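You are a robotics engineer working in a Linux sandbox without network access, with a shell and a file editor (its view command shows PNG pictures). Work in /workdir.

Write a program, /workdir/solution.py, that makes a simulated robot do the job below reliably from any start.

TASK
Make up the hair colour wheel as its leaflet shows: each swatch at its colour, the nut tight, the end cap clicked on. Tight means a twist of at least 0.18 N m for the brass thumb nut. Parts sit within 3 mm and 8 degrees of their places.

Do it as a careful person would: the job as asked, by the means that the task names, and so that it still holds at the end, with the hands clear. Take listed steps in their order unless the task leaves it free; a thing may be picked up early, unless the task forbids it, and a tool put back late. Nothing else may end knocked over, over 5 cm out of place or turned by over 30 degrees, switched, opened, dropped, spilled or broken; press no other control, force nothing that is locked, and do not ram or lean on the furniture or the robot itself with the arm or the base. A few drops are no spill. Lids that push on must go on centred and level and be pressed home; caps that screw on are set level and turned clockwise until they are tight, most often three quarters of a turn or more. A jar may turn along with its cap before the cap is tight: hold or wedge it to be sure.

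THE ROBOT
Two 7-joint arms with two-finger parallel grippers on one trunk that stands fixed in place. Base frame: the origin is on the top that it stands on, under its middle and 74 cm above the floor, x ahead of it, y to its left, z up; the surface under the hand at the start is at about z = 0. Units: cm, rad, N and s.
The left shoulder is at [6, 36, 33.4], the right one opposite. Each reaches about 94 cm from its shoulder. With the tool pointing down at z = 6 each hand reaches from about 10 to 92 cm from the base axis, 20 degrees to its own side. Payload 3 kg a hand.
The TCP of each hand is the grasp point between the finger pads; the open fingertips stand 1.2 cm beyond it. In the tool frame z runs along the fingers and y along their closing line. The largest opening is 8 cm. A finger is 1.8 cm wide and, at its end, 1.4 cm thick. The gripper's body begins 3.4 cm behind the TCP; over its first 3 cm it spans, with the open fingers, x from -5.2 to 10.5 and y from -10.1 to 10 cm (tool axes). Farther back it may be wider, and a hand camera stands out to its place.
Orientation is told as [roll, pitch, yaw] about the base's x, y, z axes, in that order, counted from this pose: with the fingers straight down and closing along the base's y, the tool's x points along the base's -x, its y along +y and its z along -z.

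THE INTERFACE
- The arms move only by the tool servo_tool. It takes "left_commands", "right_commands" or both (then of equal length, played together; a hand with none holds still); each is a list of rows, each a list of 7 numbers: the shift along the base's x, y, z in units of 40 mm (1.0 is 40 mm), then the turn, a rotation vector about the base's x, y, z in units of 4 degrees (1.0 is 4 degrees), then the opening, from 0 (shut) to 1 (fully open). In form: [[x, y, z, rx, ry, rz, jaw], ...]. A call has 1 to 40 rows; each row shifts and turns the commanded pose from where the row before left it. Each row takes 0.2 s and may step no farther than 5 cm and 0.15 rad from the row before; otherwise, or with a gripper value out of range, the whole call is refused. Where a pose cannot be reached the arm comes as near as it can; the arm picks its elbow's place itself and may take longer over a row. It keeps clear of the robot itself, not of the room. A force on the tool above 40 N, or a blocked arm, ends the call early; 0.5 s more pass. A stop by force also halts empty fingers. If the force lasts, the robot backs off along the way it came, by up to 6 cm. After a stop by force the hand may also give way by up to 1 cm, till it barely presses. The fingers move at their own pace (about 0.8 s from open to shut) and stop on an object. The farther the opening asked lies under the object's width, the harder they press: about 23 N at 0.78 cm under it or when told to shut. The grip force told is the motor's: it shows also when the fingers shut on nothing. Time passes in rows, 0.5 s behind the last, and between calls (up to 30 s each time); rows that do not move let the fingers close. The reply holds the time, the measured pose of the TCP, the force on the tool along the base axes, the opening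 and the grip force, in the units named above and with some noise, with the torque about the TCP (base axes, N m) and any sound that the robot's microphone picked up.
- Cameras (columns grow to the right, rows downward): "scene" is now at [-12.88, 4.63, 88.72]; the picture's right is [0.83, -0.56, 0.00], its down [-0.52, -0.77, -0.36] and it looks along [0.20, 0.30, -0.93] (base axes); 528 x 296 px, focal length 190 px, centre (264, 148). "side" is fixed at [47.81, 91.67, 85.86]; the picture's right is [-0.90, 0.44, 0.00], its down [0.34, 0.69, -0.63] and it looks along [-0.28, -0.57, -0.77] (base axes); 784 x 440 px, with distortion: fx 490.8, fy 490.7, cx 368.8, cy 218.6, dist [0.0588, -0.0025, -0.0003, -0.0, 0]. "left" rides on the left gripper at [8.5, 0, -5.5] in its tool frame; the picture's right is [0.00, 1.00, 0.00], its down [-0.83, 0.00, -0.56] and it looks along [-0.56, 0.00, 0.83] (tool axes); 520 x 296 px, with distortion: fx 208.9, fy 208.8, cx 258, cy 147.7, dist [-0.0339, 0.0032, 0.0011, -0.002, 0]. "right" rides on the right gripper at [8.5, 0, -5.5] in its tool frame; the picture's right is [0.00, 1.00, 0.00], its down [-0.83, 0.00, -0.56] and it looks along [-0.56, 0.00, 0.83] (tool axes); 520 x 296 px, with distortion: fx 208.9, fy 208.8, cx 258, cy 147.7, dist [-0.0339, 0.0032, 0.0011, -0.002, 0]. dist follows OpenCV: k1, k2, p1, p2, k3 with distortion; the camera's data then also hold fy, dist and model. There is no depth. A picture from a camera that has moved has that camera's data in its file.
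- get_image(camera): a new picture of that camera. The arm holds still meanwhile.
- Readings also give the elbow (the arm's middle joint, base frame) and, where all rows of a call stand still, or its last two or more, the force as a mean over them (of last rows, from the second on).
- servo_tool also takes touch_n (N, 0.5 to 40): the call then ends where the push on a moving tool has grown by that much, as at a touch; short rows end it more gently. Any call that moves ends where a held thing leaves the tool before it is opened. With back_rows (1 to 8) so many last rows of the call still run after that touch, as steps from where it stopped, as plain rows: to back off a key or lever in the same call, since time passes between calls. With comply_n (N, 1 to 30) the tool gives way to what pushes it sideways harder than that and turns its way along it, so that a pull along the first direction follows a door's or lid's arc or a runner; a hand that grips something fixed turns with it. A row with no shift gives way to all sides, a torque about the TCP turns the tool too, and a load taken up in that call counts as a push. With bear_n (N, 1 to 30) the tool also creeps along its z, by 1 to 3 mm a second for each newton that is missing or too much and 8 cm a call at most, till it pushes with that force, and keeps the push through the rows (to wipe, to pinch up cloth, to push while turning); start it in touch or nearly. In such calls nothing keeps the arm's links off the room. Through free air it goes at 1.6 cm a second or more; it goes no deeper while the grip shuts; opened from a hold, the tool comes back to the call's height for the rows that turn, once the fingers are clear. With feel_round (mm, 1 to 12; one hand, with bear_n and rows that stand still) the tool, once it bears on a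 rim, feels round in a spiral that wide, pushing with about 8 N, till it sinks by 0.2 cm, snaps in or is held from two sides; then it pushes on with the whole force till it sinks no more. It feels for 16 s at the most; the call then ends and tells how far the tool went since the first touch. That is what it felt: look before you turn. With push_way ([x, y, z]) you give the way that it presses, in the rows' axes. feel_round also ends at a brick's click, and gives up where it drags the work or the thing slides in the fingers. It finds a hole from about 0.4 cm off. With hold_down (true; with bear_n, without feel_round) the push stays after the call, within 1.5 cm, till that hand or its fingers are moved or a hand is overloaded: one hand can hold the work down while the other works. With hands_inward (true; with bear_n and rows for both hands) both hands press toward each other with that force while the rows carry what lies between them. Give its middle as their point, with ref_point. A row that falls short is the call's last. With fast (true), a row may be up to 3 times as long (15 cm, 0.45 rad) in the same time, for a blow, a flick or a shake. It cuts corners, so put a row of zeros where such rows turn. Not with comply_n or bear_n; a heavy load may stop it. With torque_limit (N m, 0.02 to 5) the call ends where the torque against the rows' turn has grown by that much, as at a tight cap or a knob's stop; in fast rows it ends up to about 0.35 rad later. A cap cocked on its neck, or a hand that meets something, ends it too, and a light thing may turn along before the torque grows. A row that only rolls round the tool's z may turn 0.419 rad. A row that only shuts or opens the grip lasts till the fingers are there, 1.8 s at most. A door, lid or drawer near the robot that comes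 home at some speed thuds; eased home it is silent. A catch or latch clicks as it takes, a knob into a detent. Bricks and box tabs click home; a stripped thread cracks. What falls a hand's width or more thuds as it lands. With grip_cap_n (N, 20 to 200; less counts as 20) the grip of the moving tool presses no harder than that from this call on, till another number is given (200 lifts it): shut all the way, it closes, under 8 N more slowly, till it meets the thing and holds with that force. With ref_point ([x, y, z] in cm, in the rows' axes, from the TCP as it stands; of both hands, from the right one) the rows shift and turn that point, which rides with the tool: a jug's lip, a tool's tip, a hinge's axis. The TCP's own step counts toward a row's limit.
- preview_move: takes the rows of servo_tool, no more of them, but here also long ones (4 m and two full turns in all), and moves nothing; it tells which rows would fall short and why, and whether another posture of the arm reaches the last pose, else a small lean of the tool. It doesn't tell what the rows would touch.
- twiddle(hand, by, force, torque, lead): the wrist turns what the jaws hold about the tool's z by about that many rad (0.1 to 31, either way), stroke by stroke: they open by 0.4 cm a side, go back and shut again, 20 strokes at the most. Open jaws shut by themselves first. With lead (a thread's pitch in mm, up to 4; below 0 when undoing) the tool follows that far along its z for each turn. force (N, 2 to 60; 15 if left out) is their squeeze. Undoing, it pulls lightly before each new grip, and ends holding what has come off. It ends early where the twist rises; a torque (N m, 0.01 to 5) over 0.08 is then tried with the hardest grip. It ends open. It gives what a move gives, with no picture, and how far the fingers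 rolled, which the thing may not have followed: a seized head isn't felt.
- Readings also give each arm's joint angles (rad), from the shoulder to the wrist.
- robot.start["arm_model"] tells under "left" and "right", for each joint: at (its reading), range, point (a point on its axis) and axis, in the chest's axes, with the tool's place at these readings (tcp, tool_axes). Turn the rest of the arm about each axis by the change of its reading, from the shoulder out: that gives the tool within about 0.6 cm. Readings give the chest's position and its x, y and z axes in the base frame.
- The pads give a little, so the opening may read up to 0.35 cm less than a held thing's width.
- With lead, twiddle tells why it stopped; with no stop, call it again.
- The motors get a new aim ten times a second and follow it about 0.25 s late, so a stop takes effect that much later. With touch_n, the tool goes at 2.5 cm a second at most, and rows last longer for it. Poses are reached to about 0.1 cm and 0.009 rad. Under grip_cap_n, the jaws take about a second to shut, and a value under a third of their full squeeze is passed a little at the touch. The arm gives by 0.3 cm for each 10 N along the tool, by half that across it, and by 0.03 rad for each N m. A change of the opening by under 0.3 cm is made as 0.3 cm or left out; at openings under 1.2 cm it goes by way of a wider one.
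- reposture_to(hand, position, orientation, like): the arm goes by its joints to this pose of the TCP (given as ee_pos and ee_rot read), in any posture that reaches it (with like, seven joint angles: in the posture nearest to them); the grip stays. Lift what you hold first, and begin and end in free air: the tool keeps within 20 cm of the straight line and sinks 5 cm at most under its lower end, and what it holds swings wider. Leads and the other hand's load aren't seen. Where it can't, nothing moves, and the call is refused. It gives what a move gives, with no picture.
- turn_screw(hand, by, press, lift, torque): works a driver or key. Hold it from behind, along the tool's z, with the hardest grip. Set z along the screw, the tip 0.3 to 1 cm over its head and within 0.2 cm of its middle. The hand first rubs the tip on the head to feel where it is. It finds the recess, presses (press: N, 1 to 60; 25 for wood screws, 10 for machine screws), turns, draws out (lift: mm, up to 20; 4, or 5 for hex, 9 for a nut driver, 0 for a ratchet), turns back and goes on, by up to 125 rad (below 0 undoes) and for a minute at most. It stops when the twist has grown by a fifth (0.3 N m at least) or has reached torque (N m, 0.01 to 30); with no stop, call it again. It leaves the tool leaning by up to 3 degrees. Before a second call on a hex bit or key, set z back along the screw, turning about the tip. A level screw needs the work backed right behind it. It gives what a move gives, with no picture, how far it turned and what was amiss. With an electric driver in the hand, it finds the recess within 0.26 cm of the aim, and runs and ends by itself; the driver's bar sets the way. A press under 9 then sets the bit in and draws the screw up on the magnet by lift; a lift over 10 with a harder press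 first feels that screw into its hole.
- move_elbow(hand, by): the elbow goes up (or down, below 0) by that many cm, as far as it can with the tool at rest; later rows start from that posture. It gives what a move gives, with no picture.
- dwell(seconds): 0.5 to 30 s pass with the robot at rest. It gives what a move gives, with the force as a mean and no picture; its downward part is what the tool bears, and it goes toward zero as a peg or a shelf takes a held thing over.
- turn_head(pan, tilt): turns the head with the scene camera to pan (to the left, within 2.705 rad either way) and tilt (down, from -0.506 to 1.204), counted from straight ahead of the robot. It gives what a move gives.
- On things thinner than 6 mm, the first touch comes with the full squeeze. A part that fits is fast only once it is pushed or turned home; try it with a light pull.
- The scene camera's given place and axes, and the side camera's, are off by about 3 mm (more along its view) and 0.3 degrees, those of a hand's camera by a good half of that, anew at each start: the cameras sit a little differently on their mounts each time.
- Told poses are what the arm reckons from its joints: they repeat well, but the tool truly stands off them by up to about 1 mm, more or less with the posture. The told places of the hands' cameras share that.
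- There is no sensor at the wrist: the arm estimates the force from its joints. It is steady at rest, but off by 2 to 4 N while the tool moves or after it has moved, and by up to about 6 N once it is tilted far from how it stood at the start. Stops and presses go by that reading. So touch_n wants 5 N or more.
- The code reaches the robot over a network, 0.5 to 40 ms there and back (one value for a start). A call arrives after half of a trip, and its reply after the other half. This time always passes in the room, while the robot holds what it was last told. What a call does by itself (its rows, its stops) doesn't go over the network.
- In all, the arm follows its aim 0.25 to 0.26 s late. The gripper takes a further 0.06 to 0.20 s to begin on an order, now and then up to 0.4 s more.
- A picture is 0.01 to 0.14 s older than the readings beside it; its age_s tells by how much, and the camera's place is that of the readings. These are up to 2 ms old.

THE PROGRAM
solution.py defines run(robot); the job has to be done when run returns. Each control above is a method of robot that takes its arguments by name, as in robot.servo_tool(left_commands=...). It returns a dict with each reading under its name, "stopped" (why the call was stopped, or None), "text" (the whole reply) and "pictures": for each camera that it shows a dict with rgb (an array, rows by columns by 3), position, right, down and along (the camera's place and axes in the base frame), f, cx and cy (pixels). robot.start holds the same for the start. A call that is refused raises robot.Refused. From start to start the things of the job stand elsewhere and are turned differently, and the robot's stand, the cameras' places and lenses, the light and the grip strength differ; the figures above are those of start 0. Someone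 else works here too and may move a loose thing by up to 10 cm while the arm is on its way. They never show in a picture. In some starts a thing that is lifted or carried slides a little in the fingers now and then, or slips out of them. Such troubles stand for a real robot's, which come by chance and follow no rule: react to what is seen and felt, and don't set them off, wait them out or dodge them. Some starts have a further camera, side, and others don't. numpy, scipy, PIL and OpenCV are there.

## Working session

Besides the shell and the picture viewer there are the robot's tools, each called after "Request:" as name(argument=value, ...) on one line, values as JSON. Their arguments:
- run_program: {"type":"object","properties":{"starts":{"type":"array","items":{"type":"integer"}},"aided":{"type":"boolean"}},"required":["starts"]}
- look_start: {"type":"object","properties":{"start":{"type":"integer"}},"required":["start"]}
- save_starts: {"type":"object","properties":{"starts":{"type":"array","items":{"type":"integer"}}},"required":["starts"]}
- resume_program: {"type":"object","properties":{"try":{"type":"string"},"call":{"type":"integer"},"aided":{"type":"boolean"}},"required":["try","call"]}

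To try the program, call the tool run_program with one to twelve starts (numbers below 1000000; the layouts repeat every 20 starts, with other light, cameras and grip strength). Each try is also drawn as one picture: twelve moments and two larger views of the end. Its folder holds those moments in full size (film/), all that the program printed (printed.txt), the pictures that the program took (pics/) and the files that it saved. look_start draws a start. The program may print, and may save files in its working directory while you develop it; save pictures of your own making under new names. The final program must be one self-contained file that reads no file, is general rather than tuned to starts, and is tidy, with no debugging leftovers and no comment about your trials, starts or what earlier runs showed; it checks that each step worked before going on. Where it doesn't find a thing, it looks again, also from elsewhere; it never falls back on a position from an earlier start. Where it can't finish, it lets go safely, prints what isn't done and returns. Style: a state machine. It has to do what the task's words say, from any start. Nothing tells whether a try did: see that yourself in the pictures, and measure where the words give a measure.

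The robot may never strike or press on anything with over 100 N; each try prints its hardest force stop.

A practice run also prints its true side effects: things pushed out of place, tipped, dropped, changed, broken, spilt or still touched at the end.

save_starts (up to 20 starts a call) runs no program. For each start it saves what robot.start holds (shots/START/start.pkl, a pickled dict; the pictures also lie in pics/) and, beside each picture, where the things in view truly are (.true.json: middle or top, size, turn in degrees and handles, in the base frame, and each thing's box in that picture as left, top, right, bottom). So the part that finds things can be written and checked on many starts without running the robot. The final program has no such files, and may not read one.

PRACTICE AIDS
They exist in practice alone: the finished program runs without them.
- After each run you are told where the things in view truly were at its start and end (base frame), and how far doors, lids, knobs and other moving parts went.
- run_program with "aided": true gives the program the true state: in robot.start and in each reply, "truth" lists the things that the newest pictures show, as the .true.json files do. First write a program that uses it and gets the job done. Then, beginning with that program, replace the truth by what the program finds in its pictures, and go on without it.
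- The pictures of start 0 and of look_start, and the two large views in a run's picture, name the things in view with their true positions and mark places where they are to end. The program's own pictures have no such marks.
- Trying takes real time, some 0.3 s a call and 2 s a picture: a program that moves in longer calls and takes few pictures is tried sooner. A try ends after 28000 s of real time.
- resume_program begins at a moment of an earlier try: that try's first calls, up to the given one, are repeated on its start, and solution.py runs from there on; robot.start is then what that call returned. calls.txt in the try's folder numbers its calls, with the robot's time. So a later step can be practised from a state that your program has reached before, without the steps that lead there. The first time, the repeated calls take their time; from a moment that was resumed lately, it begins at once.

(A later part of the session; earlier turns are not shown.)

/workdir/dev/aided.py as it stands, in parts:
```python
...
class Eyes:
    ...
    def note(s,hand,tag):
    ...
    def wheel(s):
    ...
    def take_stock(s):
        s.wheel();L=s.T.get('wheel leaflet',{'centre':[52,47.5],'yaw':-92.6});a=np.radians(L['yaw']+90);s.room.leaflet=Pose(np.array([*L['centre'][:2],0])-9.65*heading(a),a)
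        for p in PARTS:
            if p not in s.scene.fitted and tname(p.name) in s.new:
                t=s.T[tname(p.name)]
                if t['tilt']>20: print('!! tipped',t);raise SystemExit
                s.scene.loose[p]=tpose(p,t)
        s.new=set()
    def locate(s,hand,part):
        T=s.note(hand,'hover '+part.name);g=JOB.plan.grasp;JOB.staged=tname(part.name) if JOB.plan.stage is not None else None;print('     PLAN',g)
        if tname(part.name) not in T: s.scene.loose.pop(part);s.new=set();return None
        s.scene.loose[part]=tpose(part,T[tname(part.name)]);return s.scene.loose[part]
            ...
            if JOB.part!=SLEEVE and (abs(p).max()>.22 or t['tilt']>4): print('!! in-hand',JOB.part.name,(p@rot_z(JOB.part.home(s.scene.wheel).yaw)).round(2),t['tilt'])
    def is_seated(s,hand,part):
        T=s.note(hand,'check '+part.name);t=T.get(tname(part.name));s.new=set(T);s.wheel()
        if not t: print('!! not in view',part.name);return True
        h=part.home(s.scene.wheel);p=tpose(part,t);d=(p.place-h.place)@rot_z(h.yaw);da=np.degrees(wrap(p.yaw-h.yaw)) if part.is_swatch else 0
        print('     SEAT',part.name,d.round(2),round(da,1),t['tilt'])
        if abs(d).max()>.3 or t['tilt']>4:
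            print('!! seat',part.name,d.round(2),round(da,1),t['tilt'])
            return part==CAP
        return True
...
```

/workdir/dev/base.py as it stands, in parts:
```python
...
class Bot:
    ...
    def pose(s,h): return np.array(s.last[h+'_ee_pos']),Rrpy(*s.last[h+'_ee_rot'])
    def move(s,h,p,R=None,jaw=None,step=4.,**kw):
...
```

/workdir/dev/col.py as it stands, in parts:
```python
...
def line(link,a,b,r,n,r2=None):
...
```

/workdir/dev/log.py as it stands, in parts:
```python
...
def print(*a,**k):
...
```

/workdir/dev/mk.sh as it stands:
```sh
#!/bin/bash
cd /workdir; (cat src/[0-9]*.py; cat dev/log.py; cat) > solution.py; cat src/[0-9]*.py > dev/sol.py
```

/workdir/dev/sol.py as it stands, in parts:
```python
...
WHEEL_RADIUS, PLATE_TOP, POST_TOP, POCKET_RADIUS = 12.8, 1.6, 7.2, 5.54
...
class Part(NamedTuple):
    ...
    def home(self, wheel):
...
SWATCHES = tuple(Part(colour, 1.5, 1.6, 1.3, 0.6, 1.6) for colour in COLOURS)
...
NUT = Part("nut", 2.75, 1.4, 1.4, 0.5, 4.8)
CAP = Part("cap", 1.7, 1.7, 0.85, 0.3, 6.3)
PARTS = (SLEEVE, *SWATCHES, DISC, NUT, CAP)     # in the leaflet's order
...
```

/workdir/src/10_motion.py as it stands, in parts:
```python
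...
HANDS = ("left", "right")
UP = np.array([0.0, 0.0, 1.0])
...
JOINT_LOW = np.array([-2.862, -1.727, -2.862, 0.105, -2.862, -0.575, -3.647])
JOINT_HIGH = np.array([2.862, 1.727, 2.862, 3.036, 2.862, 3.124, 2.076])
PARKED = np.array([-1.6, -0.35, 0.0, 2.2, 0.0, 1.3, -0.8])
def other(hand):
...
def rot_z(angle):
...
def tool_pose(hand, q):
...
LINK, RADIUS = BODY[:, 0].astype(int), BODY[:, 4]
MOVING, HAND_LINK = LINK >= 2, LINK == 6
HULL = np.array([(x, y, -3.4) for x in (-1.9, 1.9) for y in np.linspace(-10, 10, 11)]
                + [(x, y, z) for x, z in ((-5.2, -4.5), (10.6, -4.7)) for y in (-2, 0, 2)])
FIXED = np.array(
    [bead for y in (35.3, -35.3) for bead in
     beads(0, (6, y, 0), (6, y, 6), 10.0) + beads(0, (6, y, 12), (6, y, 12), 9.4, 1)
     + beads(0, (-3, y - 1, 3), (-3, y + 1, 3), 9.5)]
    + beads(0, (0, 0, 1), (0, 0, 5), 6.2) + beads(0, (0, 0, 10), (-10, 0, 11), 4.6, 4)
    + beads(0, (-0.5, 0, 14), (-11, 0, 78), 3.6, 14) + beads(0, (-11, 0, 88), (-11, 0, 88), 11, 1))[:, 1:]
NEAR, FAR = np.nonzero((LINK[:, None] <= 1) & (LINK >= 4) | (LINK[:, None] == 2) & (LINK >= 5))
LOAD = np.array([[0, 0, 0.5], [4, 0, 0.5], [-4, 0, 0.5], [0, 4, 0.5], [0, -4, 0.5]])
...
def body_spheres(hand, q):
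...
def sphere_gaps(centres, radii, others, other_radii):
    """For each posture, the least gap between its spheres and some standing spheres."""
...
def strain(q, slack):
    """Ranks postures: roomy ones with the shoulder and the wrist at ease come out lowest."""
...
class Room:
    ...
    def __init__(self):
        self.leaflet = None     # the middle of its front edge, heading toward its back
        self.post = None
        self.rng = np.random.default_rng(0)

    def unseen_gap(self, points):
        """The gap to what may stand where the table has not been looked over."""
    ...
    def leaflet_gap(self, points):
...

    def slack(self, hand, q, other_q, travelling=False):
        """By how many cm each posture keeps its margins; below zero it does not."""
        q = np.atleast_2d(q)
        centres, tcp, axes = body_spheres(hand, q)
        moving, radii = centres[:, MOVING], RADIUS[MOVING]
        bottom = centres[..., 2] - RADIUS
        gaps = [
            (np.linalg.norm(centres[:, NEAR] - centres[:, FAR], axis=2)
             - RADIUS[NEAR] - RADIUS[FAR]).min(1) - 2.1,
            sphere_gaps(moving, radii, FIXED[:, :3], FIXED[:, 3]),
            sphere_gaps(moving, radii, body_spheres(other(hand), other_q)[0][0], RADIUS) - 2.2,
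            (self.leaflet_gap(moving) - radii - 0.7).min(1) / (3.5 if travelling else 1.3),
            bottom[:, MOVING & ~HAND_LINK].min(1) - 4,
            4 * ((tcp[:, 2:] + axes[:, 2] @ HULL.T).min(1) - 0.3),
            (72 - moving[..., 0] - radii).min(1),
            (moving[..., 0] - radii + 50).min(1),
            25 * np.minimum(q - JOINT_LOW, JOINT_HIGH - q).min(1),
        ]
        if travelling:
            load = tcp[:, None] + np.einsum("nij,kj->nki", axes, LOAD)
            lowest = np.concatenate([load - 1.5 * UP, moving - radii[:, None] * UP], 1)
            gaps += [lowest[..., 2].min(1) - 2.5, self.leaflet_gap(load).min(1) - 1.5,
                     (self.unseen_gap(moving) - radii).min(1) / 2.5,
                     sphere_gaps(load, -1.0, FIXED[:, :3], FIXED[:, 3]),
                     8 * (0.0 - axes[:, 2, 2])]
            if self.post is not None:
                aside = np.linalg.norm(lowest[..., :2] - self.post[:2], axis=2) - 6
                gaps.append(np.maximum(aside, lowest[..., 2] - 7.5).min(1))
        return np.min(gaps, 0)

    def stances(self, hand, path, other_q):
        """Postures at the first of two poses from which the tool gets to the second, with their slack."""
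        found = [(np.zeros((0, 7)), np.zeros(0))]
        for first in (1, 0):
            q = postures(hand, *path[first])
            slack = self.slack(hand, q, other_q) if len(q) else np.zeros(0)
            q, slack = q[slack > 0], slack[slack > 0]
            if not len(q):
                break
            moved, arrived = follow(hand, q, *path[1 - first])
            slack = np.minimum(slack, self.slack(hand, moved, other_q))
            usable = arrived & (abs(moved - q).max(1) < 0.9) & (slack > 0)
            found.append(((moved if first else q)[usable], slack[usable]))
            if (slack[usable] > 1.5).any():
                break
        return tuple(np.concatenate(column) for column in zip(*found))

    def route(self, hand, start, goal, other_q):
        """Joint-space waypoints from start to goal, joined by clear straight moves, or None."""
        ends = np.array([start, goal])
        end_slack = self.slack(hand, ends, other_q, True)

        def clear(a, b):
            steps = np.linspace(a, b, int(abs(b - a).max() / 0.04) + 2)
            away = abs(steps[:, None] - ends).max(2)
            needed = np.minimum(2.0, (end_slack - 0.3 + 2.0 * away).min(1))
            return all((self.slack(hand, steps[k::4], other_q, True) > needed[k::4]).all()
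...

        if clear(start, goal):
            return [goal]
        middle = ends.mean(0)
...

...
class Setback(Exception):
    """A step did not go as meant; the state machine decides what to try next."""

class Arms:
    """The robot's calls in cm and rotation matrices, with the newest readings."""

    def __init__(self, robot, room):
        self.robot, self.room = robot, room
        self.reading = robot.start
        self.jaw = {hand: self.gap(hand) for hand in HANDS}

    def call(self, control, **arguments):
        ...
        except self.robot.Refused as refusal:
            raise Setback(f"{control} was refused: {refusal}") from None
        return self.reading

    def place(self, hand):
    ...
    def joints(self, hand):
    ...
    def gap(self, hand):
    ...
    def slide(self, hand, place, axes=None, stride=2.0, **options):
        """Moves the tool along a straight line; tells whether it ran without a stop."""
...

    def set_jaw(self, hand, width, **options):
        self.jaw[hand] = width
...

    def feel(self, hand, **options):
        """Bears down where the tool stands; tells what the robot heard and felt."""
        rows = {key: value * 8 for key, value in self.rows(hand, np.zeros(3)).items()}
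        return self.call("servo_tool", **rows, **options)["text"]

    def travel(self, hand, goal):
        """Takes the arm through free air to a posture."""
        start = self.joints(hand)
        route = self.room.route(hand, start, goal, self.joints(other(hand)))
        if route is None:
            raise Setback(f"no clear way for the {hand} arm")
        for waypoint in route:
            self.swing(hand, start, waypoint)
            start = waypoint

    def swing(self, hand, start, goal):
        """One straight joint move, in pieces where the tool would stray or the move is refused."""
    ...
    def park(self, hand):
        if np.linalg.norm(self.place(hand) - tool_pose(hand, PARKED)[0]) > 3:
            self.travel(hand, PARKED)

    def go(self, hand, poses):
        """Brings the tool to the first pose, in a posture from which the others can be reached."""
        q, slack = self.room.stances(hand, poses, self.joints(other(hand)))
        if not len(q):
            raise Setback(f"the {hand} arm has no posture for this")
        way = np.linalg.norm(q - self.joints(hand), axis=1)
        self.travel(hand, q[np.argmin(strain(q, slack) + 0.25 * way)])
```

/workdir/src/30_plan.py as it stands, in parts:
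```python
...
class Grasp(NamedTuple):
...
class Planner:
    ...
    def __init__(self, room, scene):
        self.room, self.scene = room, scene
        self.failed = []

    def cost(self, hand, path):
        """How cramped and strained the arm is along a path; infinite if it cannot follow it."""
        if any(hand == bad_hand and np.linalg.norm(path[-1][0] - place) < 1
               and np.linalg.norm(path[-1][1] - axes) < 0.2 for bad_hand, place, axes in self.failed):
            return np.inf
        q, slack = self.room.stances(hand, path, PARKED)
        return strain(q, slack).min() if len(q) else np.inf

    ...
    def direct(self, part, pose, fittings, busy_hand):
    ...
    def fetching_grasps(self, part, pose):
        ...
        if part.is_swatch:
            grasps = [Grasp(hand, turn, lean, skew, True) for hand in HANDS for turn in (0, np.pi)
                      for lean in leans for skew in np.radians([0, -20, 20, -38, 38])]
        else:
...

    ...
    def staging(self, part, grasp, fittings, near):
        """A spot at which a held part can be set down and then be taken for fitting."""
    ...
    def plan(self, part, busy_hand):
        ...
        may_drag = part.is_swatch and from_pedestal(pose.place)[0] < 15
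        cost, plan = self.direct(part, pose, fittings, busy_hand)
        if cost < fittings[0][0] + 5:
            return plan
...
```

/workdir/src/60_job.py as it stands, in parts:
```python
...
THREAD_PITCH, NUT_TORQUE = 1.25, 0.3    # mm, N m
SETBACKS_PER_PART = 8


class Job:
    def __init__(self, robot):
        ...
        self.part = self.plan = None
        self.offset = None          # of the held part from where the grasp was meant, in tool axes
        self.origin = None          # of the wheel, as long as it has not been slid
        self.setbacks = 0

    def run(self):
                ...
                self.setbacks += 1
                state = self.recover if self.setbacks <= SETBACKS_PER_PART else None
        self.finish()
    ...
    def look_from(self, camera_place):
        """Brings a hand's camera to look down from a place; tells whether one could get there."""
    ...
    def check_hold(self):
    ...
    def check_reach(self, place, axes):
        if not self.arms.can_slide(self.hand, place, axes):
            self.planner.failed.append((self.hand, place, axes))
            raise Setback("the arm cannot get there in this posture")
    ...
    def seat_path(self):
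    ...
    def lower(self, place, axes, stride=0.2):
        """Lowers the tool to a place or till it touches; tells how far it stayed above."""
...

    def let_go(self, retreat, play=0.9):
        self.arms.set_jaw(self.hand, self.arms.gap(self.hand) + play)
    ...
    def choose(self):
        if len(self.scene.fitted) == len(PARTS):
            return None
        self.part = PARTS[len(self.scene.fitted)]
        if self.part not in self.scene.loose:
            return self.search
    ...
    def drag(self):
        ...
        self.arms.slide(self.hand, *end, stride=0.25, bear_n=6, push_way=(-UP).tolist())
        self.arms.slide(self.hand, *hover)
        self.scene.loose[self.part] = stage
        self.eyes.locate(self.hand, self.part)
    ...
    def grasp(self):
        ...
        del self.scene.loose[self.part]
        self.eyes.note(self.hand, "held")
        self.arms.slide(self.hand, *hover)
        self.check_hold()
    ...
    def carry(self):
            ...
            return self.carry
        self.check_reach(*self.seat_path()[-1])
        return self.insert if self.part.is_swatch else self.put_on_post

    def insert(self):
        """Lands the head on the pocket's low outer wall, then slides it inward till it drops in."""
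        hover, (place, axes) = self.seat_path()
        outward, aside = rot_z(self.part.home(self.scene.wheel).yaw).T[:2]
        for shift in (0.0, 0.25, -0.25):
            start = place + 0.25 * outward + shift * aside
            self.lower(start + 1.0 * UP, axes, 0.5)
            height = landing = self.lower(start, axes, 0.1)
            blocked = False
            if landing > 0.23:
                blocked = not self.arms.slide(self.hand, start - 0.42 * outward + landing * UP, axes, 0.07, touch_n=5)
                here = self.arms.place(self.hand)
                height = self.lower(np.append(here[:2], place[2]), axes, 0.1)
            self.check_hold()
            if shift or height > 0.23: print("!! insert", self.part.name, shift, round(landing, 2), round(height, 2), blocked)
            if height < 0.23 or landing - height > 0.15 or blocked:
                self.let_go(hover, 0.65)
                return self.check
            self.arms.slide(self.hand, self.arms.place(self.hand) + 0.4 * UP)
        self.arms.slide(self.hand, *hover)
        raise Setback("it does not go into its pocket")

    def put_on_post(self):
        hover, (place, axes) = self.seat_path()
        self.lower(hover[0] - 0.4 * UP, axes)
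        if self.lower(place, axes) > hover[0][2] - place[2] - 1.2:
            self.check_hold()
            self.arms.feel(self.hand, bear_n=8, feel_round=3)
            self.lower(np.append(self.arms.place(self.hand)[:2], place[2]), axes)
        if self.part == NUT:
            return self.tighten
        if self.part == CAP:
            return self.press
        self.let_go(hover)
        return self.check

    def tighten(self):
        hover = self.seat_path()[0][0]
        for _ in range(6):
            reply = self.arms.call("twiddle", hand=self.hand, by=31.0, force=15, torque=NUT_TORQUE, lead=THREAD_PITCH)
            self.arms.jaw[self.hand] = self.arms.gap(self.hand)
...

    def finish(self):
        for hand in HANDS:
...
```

```bash
cd /workdir && python - <<'E'
import re
p='src/10_motion.py';s=open(p).read()
old=s[s.index('    def slack(self, hand, q, other_q, travelling=False):'):s.index('    def stances(')]
new='''    def margins(self, hand, q, other_q, travelling=False):
        """By how many cm each posture (columns) keeps each margin (rows); below zero it does not."""
        q = np.atleast_2d(q)
        centres, tcp, axes = body_spheres(hand, q)
        moving, radii = centres[:, MOVING], RADIUS[MOVING]
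        x, y, z = np.moveaxis(moving, -1, 0)
        gaps = [
            (np.linalg.norm(centres[:, NEAR] - centres[:, FAR], axis=2)
             - RADIUS[NEAR] - RADIUS[FAR]).min(1) - 2.1,
            sphere_gaps(moving, radii, FIXED[:, :3], FIXED[:, 3]),
            sphere_gaps(moving, radii, body_spheres(other(hand), other_q)[0][0], RADIUS) - 2.2,
            (self.leaflet_gap(moving) - radii - 0.7).min(1) / (3.5 if travelling else 1.3),
            (z - radii)[:, ~HAND_LINK[MOVING]].min(1) - 4,
            4 * ((tcp[:, 2:] + axes[:, 2] @ HULL.T).min(1) - 0.3),
            (np.min([72 - x, x + 50, 88 - z], 0) - radii).min(1),
            (np.maximum(abs(y), x + 4) - radii).min(1),     # never round behind the trunk
            25 * np.minimum(q - JOINT_LOW, JOINT_HIGH - q).min(1),
        ]
        if travelling:
            load = tcp[:, None] + np.einsum("nij,kj->nki", axes, LOAD)
            lowest = np.concatenate([load - 1.5 * UP, moving - radii[:, None] * UP], 1)
            gaps += [lowest[..., 2].min(1) - 2.5, self.leaflet_gap(load).min(1) - 1.5,
                     (self.unseen_gap(moving) - radii).min(1) / 2.5,
                     sphere_gaps(load, -1.0, FIXED[:, :3], FIXED[:, 3]), -8 * axes[:, 2, 2]]
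            if self.post is not None:
                aside = np.linalg.norm(lowest[..., :2] - self.post[:2], axis=2)
                gaps += [np.maximum(aside - 6, lowest[..., 2] - 7.5).min(1),
                         np.maximum(aside - 13, lowest[..., 2] - 3.8).min(1)]
        return np.array(gaps)

    def slack(self, hand, q, other_q, travelling=False):
        return self.margins(hand, q, other_q, travelling).min(0)

'''
s=s.replace(old,new)
old=s[s.index('        end_slack = self.slack(hand, ends, other_q, True)'):s.index('        if clear(start, goal):')]
new='''        at_ends = np.minimum(self.margins(hand, ends, other_q, True) - 0.2, 0.1)

        def clear(a, b):
            """The margins grow from what the ends leave to 2 cm away from them."""
            steps = np.linspace(a, b, int(abs(b - a).max() / 0.04) + 2)
            away = abs(steps[:, None] - ends).max(2)
            needed = np.minimum(2.0, (at_ends[:, None] + 2.0 * away).min(2))
            return all((self.margins(hand, steps[k::4], other_q, True) > needed[:, k::4]).all()
                       for k in (2, 0, 1, 3) if k < len(steps))

'''
s=s.replace(old,new)
old=s[s.index('    def set_jaw('):s.index('    def feel(')]
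new='''    def move(self, hand, place, axes=None):
        """Like slide, but goes on after a stop: the tool has to get there."""
        for _ in range(3):
            self.slide(hand, place, axes)
            if np.linalg.norm(self.place(hand) - place) < 0.6:
                return
        raise Setback(f"the {hand} hand is held up")

    def set_jaw(self, hand, width):
        self.jaw[hand] = width
        if not self.slide(hand, self.place(hand)):
            self.slide(hand, self.place(hand))

'''
s=s.replace(old,new)
old=s[s.index('    def go(self'):]
new='''    def go(self, hand, poses):
        """Brings the tool to the first pose, in a posture from which the second can be reached."""
        q, slack = self.room.stances(hand, poses, self.joints(other(hand)))
        rank = strain(q, slack) + 0.25 * np.linalg.norm(q - self.joints(hand), axis=1)
        for _ in range(3):
            if not np.isfinite(rank).any():
                break
            goal = q[np.argmin(rank)]
            if self.travel(hand, goal):
                return
            rank[abs(q - goal).max(1) < 0.7] = np.inf
        self.room.dead_ends.append((hand, *poses[-1]))
        raise Setback(f"there is no clear way for the {hand} arm")
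'''
s=s.replace(old,new)
s=s.replace('''        """Takes the arm through free air to a posture."""
        start = self.joints(hand)
        route = self.room.route(hand, start, goal, self.joints(other(hand)))
        if route is None:
            raise Setback(f"no clear way for the {hand} arm")
        for waypoint in route:
            self.swing(hand, start, waypoint)
            start = waypoint
''','''        """Takes the arm through free air to a posture; tells whether there was a way."""
        start = self.joints(hand)
        route = self.room.route(hand, start, goal, self.joints(other(hand)))
        for waypoint in route or ():
            self.swing(hand, start, waypoint)
            start = waypoint
        return route is not None
''')
s=s.replace('''        if np.linalg.norm(self.place(hand) - tool_pose(hand, PARKED)[0]) > 3:
            self.travel(hand, PARKED)
''','''        if np.linalg.norm(self.place(hand) - tool_pose(hand, PARKED)[0]) > 3 and not self.travel(hand, PARKED):
            raise Setback(f"there is no clear way back for the {hand} arm")
''')
s=s.replace('''        self.post = None
        self.rng''','''        self.post = None
        self.dead_ends = []     # (hand, place, axes) that the tool turned out not to get to
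        self.rng''')
s=s.replace('''        found = [(np.zeros((0, 7)), np.zeros(0))]
        for first in (1, 0):
''','''        found = [(np.zeros((0, 7)), np.zeros(0))]
        if any(hand == tried and np.linalg.norm(path[1][0] - place) < 1 and np.linalg.norm(path[1][1] - axes) < 0.2
               for tried, place, axes in self.dead_ends):
            return found[0]
        for first in (1, 0):
''')
open(p,'w').write(s)
p='src/30_plan.py';s=open(p).read()
s=s.replace("        self.failed = []\n","")
old=s[s.index('        if any(hand == bad_hand'):s.index('        q, slack = self.room.stances(hand, path, PARKED)')]
s=s.replace(old,'')
open(p,'w').write(s)
E
grep -h "twidd" runs/030_start{4,6,18}/log.txt | sed 's/ q\[[^]]*\]//' | cut -c1-520; grep -h -B3 "bear_n.: 15" runs/030_start{4,6,18}/log.txt | sed 's/ q\[[^]]*\]//;s/ T\[[^]]*\]//' | cut -c1-400; grep -h feel_round runs/030_start*/log.txt | sed 's/ q\[[^]]*\]//;s/ T\[[^]]*\]//' | cut -c1-420
```

```text
  #402 t648.2 twidd l {'by': 31.0,'force': 15,'torque': 0.3,'lead': 1.25} p[32.01,32.87,6.84] r[-0.01,-0.007,0.155] F[-0.2,-1.6,0.8] T[0.18,0.17,0.18] g4.22 fingers rolled: 17.628 | strokes: 7
  #403 t710.4 twidd l {'by': 31.0,'force': 15,'torque': 0.3,'lead': 1.25} p[31.94,32.9,6.55] r[-0.012,0.005,0.147] F[2.0,-2.0,0.9] T[0.23,0.49,0.09] g4.25 fingers rolled: 15.708 | strokes: 6
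  #404 t745.8 twidd l {'by': 31.0,'force': 15,'torque': 0.3,'lead': 1.25} p[31.9,32.94,6.44] r[0.01,0.012,2.133] F[0.6,-2.3,0.9] T[0.26,0.31,0.07] g4.0 fingers rolled: 5.236 | strokes: 4 | stopped: the twist at the wrist rose to the torque asked for
  #435 t711.3 twidd r {'by': 31.0,'force': 15,'torque': 0.3,'lead': 1.25} p[23.18,18.19,6.8] r[0.011,0.003,-1.051] F[0.5,-1.2,-0.4] T[0.05,-0.02,0.09] g4.17 fingers rolled: 20.246 | strokes: 7
  #436 t773.3 twidd r {'by': 31.0,'force': 15,'torque': 0.3,'lead': 1.25} p[23.21,18.18,6.68] r[0.003,-0.002,-1.065] F[0.5,0.3,-1.8] T[-0.14,-0.07,0.04] g3.95 fingers rolled: 15.708 | strokes: 6
  #437 t797.7 twidd r {'by': 31.0,'force': 15,'torque': 0.3,'lead': 1.25} p[23.23,18.22,6.65] r[-0.005,-0.004,0.954] F[-0.5,0.9,-1.3] T[-0.19,-0.2,0.04] g3.99 fingers rolled: 2.112 | strokes: 3 | stopped: the twist at the wrist rose to the torque asked for
  #496 t728.5 twidd r {'by': 31.0,'force': 15,'torque': 0.3,'lead': 1.25} p[30.74,-3.71,6.76] r[0.002,-0.009,-1.578] F[-1.7,1.9,-0.8] T[-0.3,-0.08,0.08] g4.06 fingers rolled: 20.071 | strokes: 7
  #497 t790.4 twidd r {'by': 31.0,'force': 15,'torque': 0.3,'lead': 1.25} p[30.72,-3.72,6.38] r[-0.005,0.0,-1.601] F[-0.1,-0.3,-2.1] T[-0.03,0.05,-0.05] g4.06 fingers rolled: 15.708 | strokes: 6
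  #498 t816.4 twidd r {'by': 31.0,'force': 15,'torque': 0.3,'lead': 1.25} p[30.72,-3.81,6.32] r[0.002,0.004,-0.733] F[-2.2,2.2,-0.2] T[-0.42,-0.22,-0.05] g4.06 fingers rolled: 2.443 | strokes: 3 | stopped: the twist at the wrist rose to the torque asked for
     TRUE wheel cap [32.1, 32.8, 9.6] -44.0 1 [8.7, 10.4]
  #425 t769.0 servo l {'touch_n': 7.0} p[31.99,32.94,9.95] r[-0.003,0.005,2.442] F[-1.4,-3.0,2.3] g1.63 
  #426 t772.1 servo l {'touch_n': 7.0} p[31.99,32.91,7.91] r[0.0,0.0,2.449] F[-0.4,-1.8,3.8] g1.63 stopped in row 12 (left hand): the force on the tool changed by as much as was asked; the commanded pose now lies on the row's line,as far along as the tool got
  #427 t774.3 servo l {'bear_n': 15} p[31.96,32.89,7.78] r[-0.002,-0.002,2.447] F[-1.9,-1.2,14.9] g1.63 heard: snap
--
     TRUE wheel cap [23.3, 18.2, 9.7] 164.0 1 [8.8, 10.6]
  #463 t831.3 servo l {'touch_n': 7.0} p[23.24,18.18,9.95] r[-0.002,-0.002,-0.696] F[1.6,0.3,0.2] g1.57 
  #464 t834.4 servo l {'touch_n': 7.0} p[23.27,18.14,7.9] r[0.005,0.003,-0.703] F[0.5,-0.6,1.9] g1.57 stopped in row 11 (left hand): the force on the tool changed by as much as was asked; the commanded pose now lies on the row's line,as far along as the tool got
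  #465 t836.5 servo l {'bear_n': 15} p[23.23,18.14,7.75] r[0.007,0.004,-0.702] F[-3.9,-0.1,15.5] g1.57 heard: snap
--
     TRUE wheel cap [30.8, -3.8, 9.7] 61.0 0 [8.8, 10.5]
  #533 t855.7 servo r {'touch_n': 7.0} p[30.56,-3.85,9.93] r[0.004,-0.004,0.345] F[-1.1,1.4,-0.5] g1.62 
  #534 t858.5 servo r {'touch_n': 7.0} p[30.71,-3.83,7.86] r[-0.002,0.002,0.346] F[-2.7,0.9,3.7] g1.62 
  #535 t860.6 servo r {'bear_n': 15} p[30.71,-3.79,7.65] r[-0.002,0.0,0.346] F[-4.9,-3.3,15.8] g1.62 heard: snap
  #38 t66.1 servo r {'bear_n': 8,'feel_round': 3} p[30.6,-3.67,3.81] r[-0.005,0.0,2.794] F[-1.9,2.5,-0.6] g1.98 the right tool went since the first touch: [-0.16,0.03,0.01] | stopped in row 8 (right hand): it sank and bears again,or is held from two sides; the commanded pose is now the measured one
  #59 t98.6 servo l {'bear_n': 8,'feel_round': 3} p[23.25,18.06,3.82] r[0.025,0.0,1.403] F[-0.1,-1.6,0.7] g2.1 the left tool went since the first touch: [-0.11,-0.13,-5.16] | stopped in row 8 (left hand): it sank and bears again,or is held from two sides; the commanded pose is now the measured one
```

```bash
cd /workdir && python - <<'E'
p='src/60_job.py';s=open(p).read()
s=s.replace("self.planner.failed.append(","self.room.dead_ends.append(")
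s=s.replace('''        self.offset = None
        self.arms.slide(self.hand, *retreat)''','''        self.offset = None
        self.arms.move(self.hand, *retreat)''')
s=s.replace('''        if len(self.scene.fitted) == len(PARTS):
            return None
        self.part = PARTS[len(self.scene.fitted)]
''','''        self.part = next((part for part in PARTS if part not in self.scene.fitted), None)
        if self.part is None:
            return None
''')
s=s.replace('''        self.arms.slide(self.hand, *hover)
        self.scene.loose[self.part] = stage''','''        self.arms.move(self.hand, *hover)
        self.scene.loose[self.part] = stage''')
s=s.replace('''        self.eyes.note(self.hand, "held")
        self.arms.slide(self.hand, *hover)''','''        self.arms.move(self.hand, *hover)''')
old=s[s.index('    def insert(self):'):s.index('    def finish(self):')]
new='''    def insert(self):
        """Lands the head on the pocket's low outer wall, then slides it inward till it drops in."""
        hover, (place, axes) = self.seat_path()
        outward, aside = rot_z(self.part.home(self.scene.wheel).yaw).T[:2]
        for shift in (0.0, 0.25, -0.25):
            start = place + 0.3 * outward + shift * aside
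            self.lower(start + 1.0 * UP, axes, 0.5)
            height = landing = self.lower(start - 0.15 * UP, axes, 0.1) - 0.15
            if landing > POCKET_FLOOR:
                self.arms.slide(self.hand, start - 0.48 * outward + landing * UP, axes, 0.07, touch_n=10)
                height = self.sink(place[2] - 0.15, axes, 0.1) - 0.15
            self.check_hold()
            print("!! insert" if shift else "     insert", self.part.name, shift, round(landing, 2), round(height, 2))
            if height < POCKET_FLOOR or landing - height > 0.15:
                self.let_go(hover, 0.65)
                return self.check
            self.arms.slide(self.hand, self.arms.place(self.hand) + 0.5 * UP)
        raise Setback("it does not go into its pocket")

    def put_on_post(self):
        """Lowers it over the post and feels round wherever it catches."""
        hover, (place, axes) = self.seat_path()
        self.lower(hover[0] - 0.4 * UP, axes)
        for _ in range(3):
            height = self.sink(place[2], axes)
            self.check_hold()
            if height < (1.3 if self.part == NUT else 0.8):
                break
            print("!! catch", self.part.name, round(height, 2))
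            self.arms.feel(self.hand, bear_n=8, feel_round=3)
        else:
            raise Setback("it does not go down the post")
        if self.part == NUT:
            return self.tighten
        if self.part == CAP:
            return self.press
        self.let_go(hover)
        return self.check

    def tighten(self):
        hover, (place, _) = self.seat_path()
        self.offset = None
        for _ in range(7):
            reply = self.arms.call("twiddle", hand=self.hand, by=31.0, force=15, torque=NUT_TORQUE,
                                   lead=THREAD_PITCH)
            self.arms.jaw[self.hand] = self.arms.gap(self.hand)
            height = self.arms.place(self.hand)[2] - place[2]
            tight = "rose to the torque asked for" in reply["text"] and height < 0.45
            if tight or height < -0.45:
                break
        self.arms.move(self.hand, hover[0])
        if not tight:
            raise Impasse("it does not come tight")
        return self.tick_off

    def press(self):
        for force in (15, 23, 30):
            self.arms.feel(self.hand, bear_n=force)
            if "snap" in self.arms.sounds:
                break
        self.let_go(self.seat_path()[0])
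        if "snap" not in self.arms.sounds:
            raise Impasse("it does not click on")
        return self.tick_off

    def check(self):
        if not self.eyes.is_seated(self.hand, self.part):
            raise Setback("it does not sit in its place")
        return self.tick_off

    def tick_off(self):
        self.scene.fitted.append(self.part)
        self.setbacks = 0
        swatches_in = self.part.is_swatch and all(part in self.scene.fitted for part in SWATCHES)
        return self.inspect if swatches_in else self.choose

    def inspect(self):
        """Looks over all the swatches once more before the disc hides their heads."""
        if self.look_from(self.scene.wheel.place + 26 * UP):
            self.eyes.inspect(self.hand)
        return self.choose

    def recover(self):
        """Backs off; a part that is still in the fingers goes down on the table, to be taken anew."""
        holding = self.offset is not None and self.arms.gap(self.hand) > 0.5
        if not holding and self.arms.jaw[self.hand] < 1:
            self.arms.set_jaw(self.hand, self.part.width + 1)
            self.scene.loose.pop(self.part, None)
        self.back_off()
        if not holding:
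            self.offset = None
            return self.choose
        fittings = self.planner.fittings(self.part, self.scene.wheel)
        stage = self.planner.staging(self.part, self.plan.grasp, fittings, self.scene.wheel.place)
        if stage is None:
            raise Impasse("there is no free spot for it")
        self.plan = self.plan._replace(stage=stage)
        return self.set_down

'''
s=s.replace(old,new)
s=s.replace('''    def let_go(self, retreat''','''    def sink(self, height, axes, stride=0.2):
        """Like lower, straight down from where the tool is."""
        return self.lower(np.append(self.arms.place(self.hand)[:2], height), axes, stride)

    def back_off(self):
        """Raises the tool off the table, and above the post if it is over the wheel."""
        place, axes = self.arms.place(self.hand), self.arms.axes(self.hand)
        if self.scene.wheel and np.linalg.norm((place - self.scene.wheel.place)[:2]) < WHEEL_RADIUS:
            self.arms.move(self.hand, place + max(POST_TOP + 2.8 - place[2], 0) * UP)
        elif place[2] < 4.5:
            self.arms.move(self.hand, place + 1.5 * UP - 2.5 * axes[:, 2])

    def let_go(self, retreat''')
s=s.replace("SETBACKS_PER_PART = 8\n","POCKET_FLOOR = 0.23                 # a head that lands lower than this is in its pocket\nSETBACKS_PER_PART = 8\n")
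s=s.replace('''                state = self.recover if self.setbacks <= SETBACKS_PER_PART else None''','''                hopeless = isinstance(setback, Impasse) or self.setbacks > SETBACKS_PER_PART
                state = None if hopeless else self.recover''')
s=s.replace('''        self.check_reach(*self.seat_path()[-1])
''','''        self.check_reach(*self.seat_path()[-1])
        self.arms.sounds = ""
''')
open(p,'w').write(s)
p='src/10_motion.py';s=open(p).read()
s=s.replace('''class Arms:
''','''class Impasse(Setback):
    """A setback after which there is nothing left to try."""


class Arms:
''')
s=s.replace('''        self.reading = robot.start
''','''        self.reading, self.sounds = robot.start, ""
''')
s=s.replace('''from None
        return self.reading''','''from None
        self.sounds += "".join(line for line in self.reading["text"].splitlines() if line.startswith("heard"))
        return self.reading''')
s=s.replace('''        """Bears down where the tool stands; tells what the robot heard and felt."""''','''        """Bears down where the tool stands."""''').replace('''        return self.call("servo_tool", **rows, **options)["text"]''','''        self.call("servo_tool", **rows, **options)''')
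open(p,'w').write(s)
p='src/30_plan.py';s=open(p).read()
s=s.replace('''        cost, plan = self.direct(part, pose, fittings, busy_hand)
        if cost <''','''        askew = part.is_swatch and pose.on_wheel    # it has to lie flat on the table before it is fitted
        cost, plan = (np.inf, None) if askew else self.direct(part, pose, fittings, busy_hand)
        if cost <''')
s=s.replace('''            grasps = [Grasp(hand, turn, lean, skew, True) for hand in HANDS for turn in (0, np.pi)
                      for lean in leans for skew in np.radians([0, -20, 20, -38, 38])]''','''            skews = np.radians([0] if pose.on_wheel else [0, -20, 20, -38, 38])
            grasps = [Grasp(hand, turn, lean, skew, not pose.on_wheel) for hand in HANDS
                      for turn in (0, np.pi) for lean in leans for skew in skews]''')
open(p,'w').write(s)
p='dev/aided.py';s=open(p).read()
s=s.replace("    def is_seated(","    def inspect(s,hand): s.note(hand,'inspect')\n    def is_seated(")
s=s.replace("if t['tilt']>20: print('!! tipped',t);raise SystemExit","if t['tilt']>20: print('!! tipped',t);raise SystemExit\n                if p not in s.scene.loose and JOB.part: print('!! found',t['name'],t['centre'],t['tilt'])")
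s=s.replace("print('     PLAN',g)","print('     PLAN',g,JOB.plan.stage)")
open(p,'w').write(s)
E
grep -n "heard" runs/030_start4/log.txt | grep -o "heard.*" | sort | uniq -c; dev/mk.sh < dev/aided.py; cd dev; timeout 500 python plan_t.py 2 4 6 19
```

```text
      1 heard: snap
2 6s !!sleeve [28. 86.] neither arm reaches its place on the wheel | F:orange/l L45 k-38 s2.5 f3.3 | orange/l L-18 s4.4,0.2 f1.6 | F:gold/r L-23 k0 s3.3 f2.5 | !!grey [ 3. 21.] neither arm reaches its place on the wheel | cap/l L0 s4.0,0.7 f13.8
4 11s black/l L20 s0.8,4.5 f8.7 | DRAGF:orange/l L57 k0 s1.3 f1.7
6 16s F:sleeve/l L45 k0 s1.2 f1.2 | F:red/r L-15 k38 s1.0 f2.8 | DRAGF:orange/l L57 k0 s1.4 f0.4 | F:orange/r L35 k0 s0.9 f0.2 | F:blue/l L45 k20 s1.9 f1.2 | F:nut/l L-23 k0 s1.8 f17.4
19 11s F:sleeve/l L45 k0 s3.8 f3.1 | DRAGF:grey/l L57 k0 s2.3 f1.0 | F:grey/r L-15 k20 s3.2 f2.0
```

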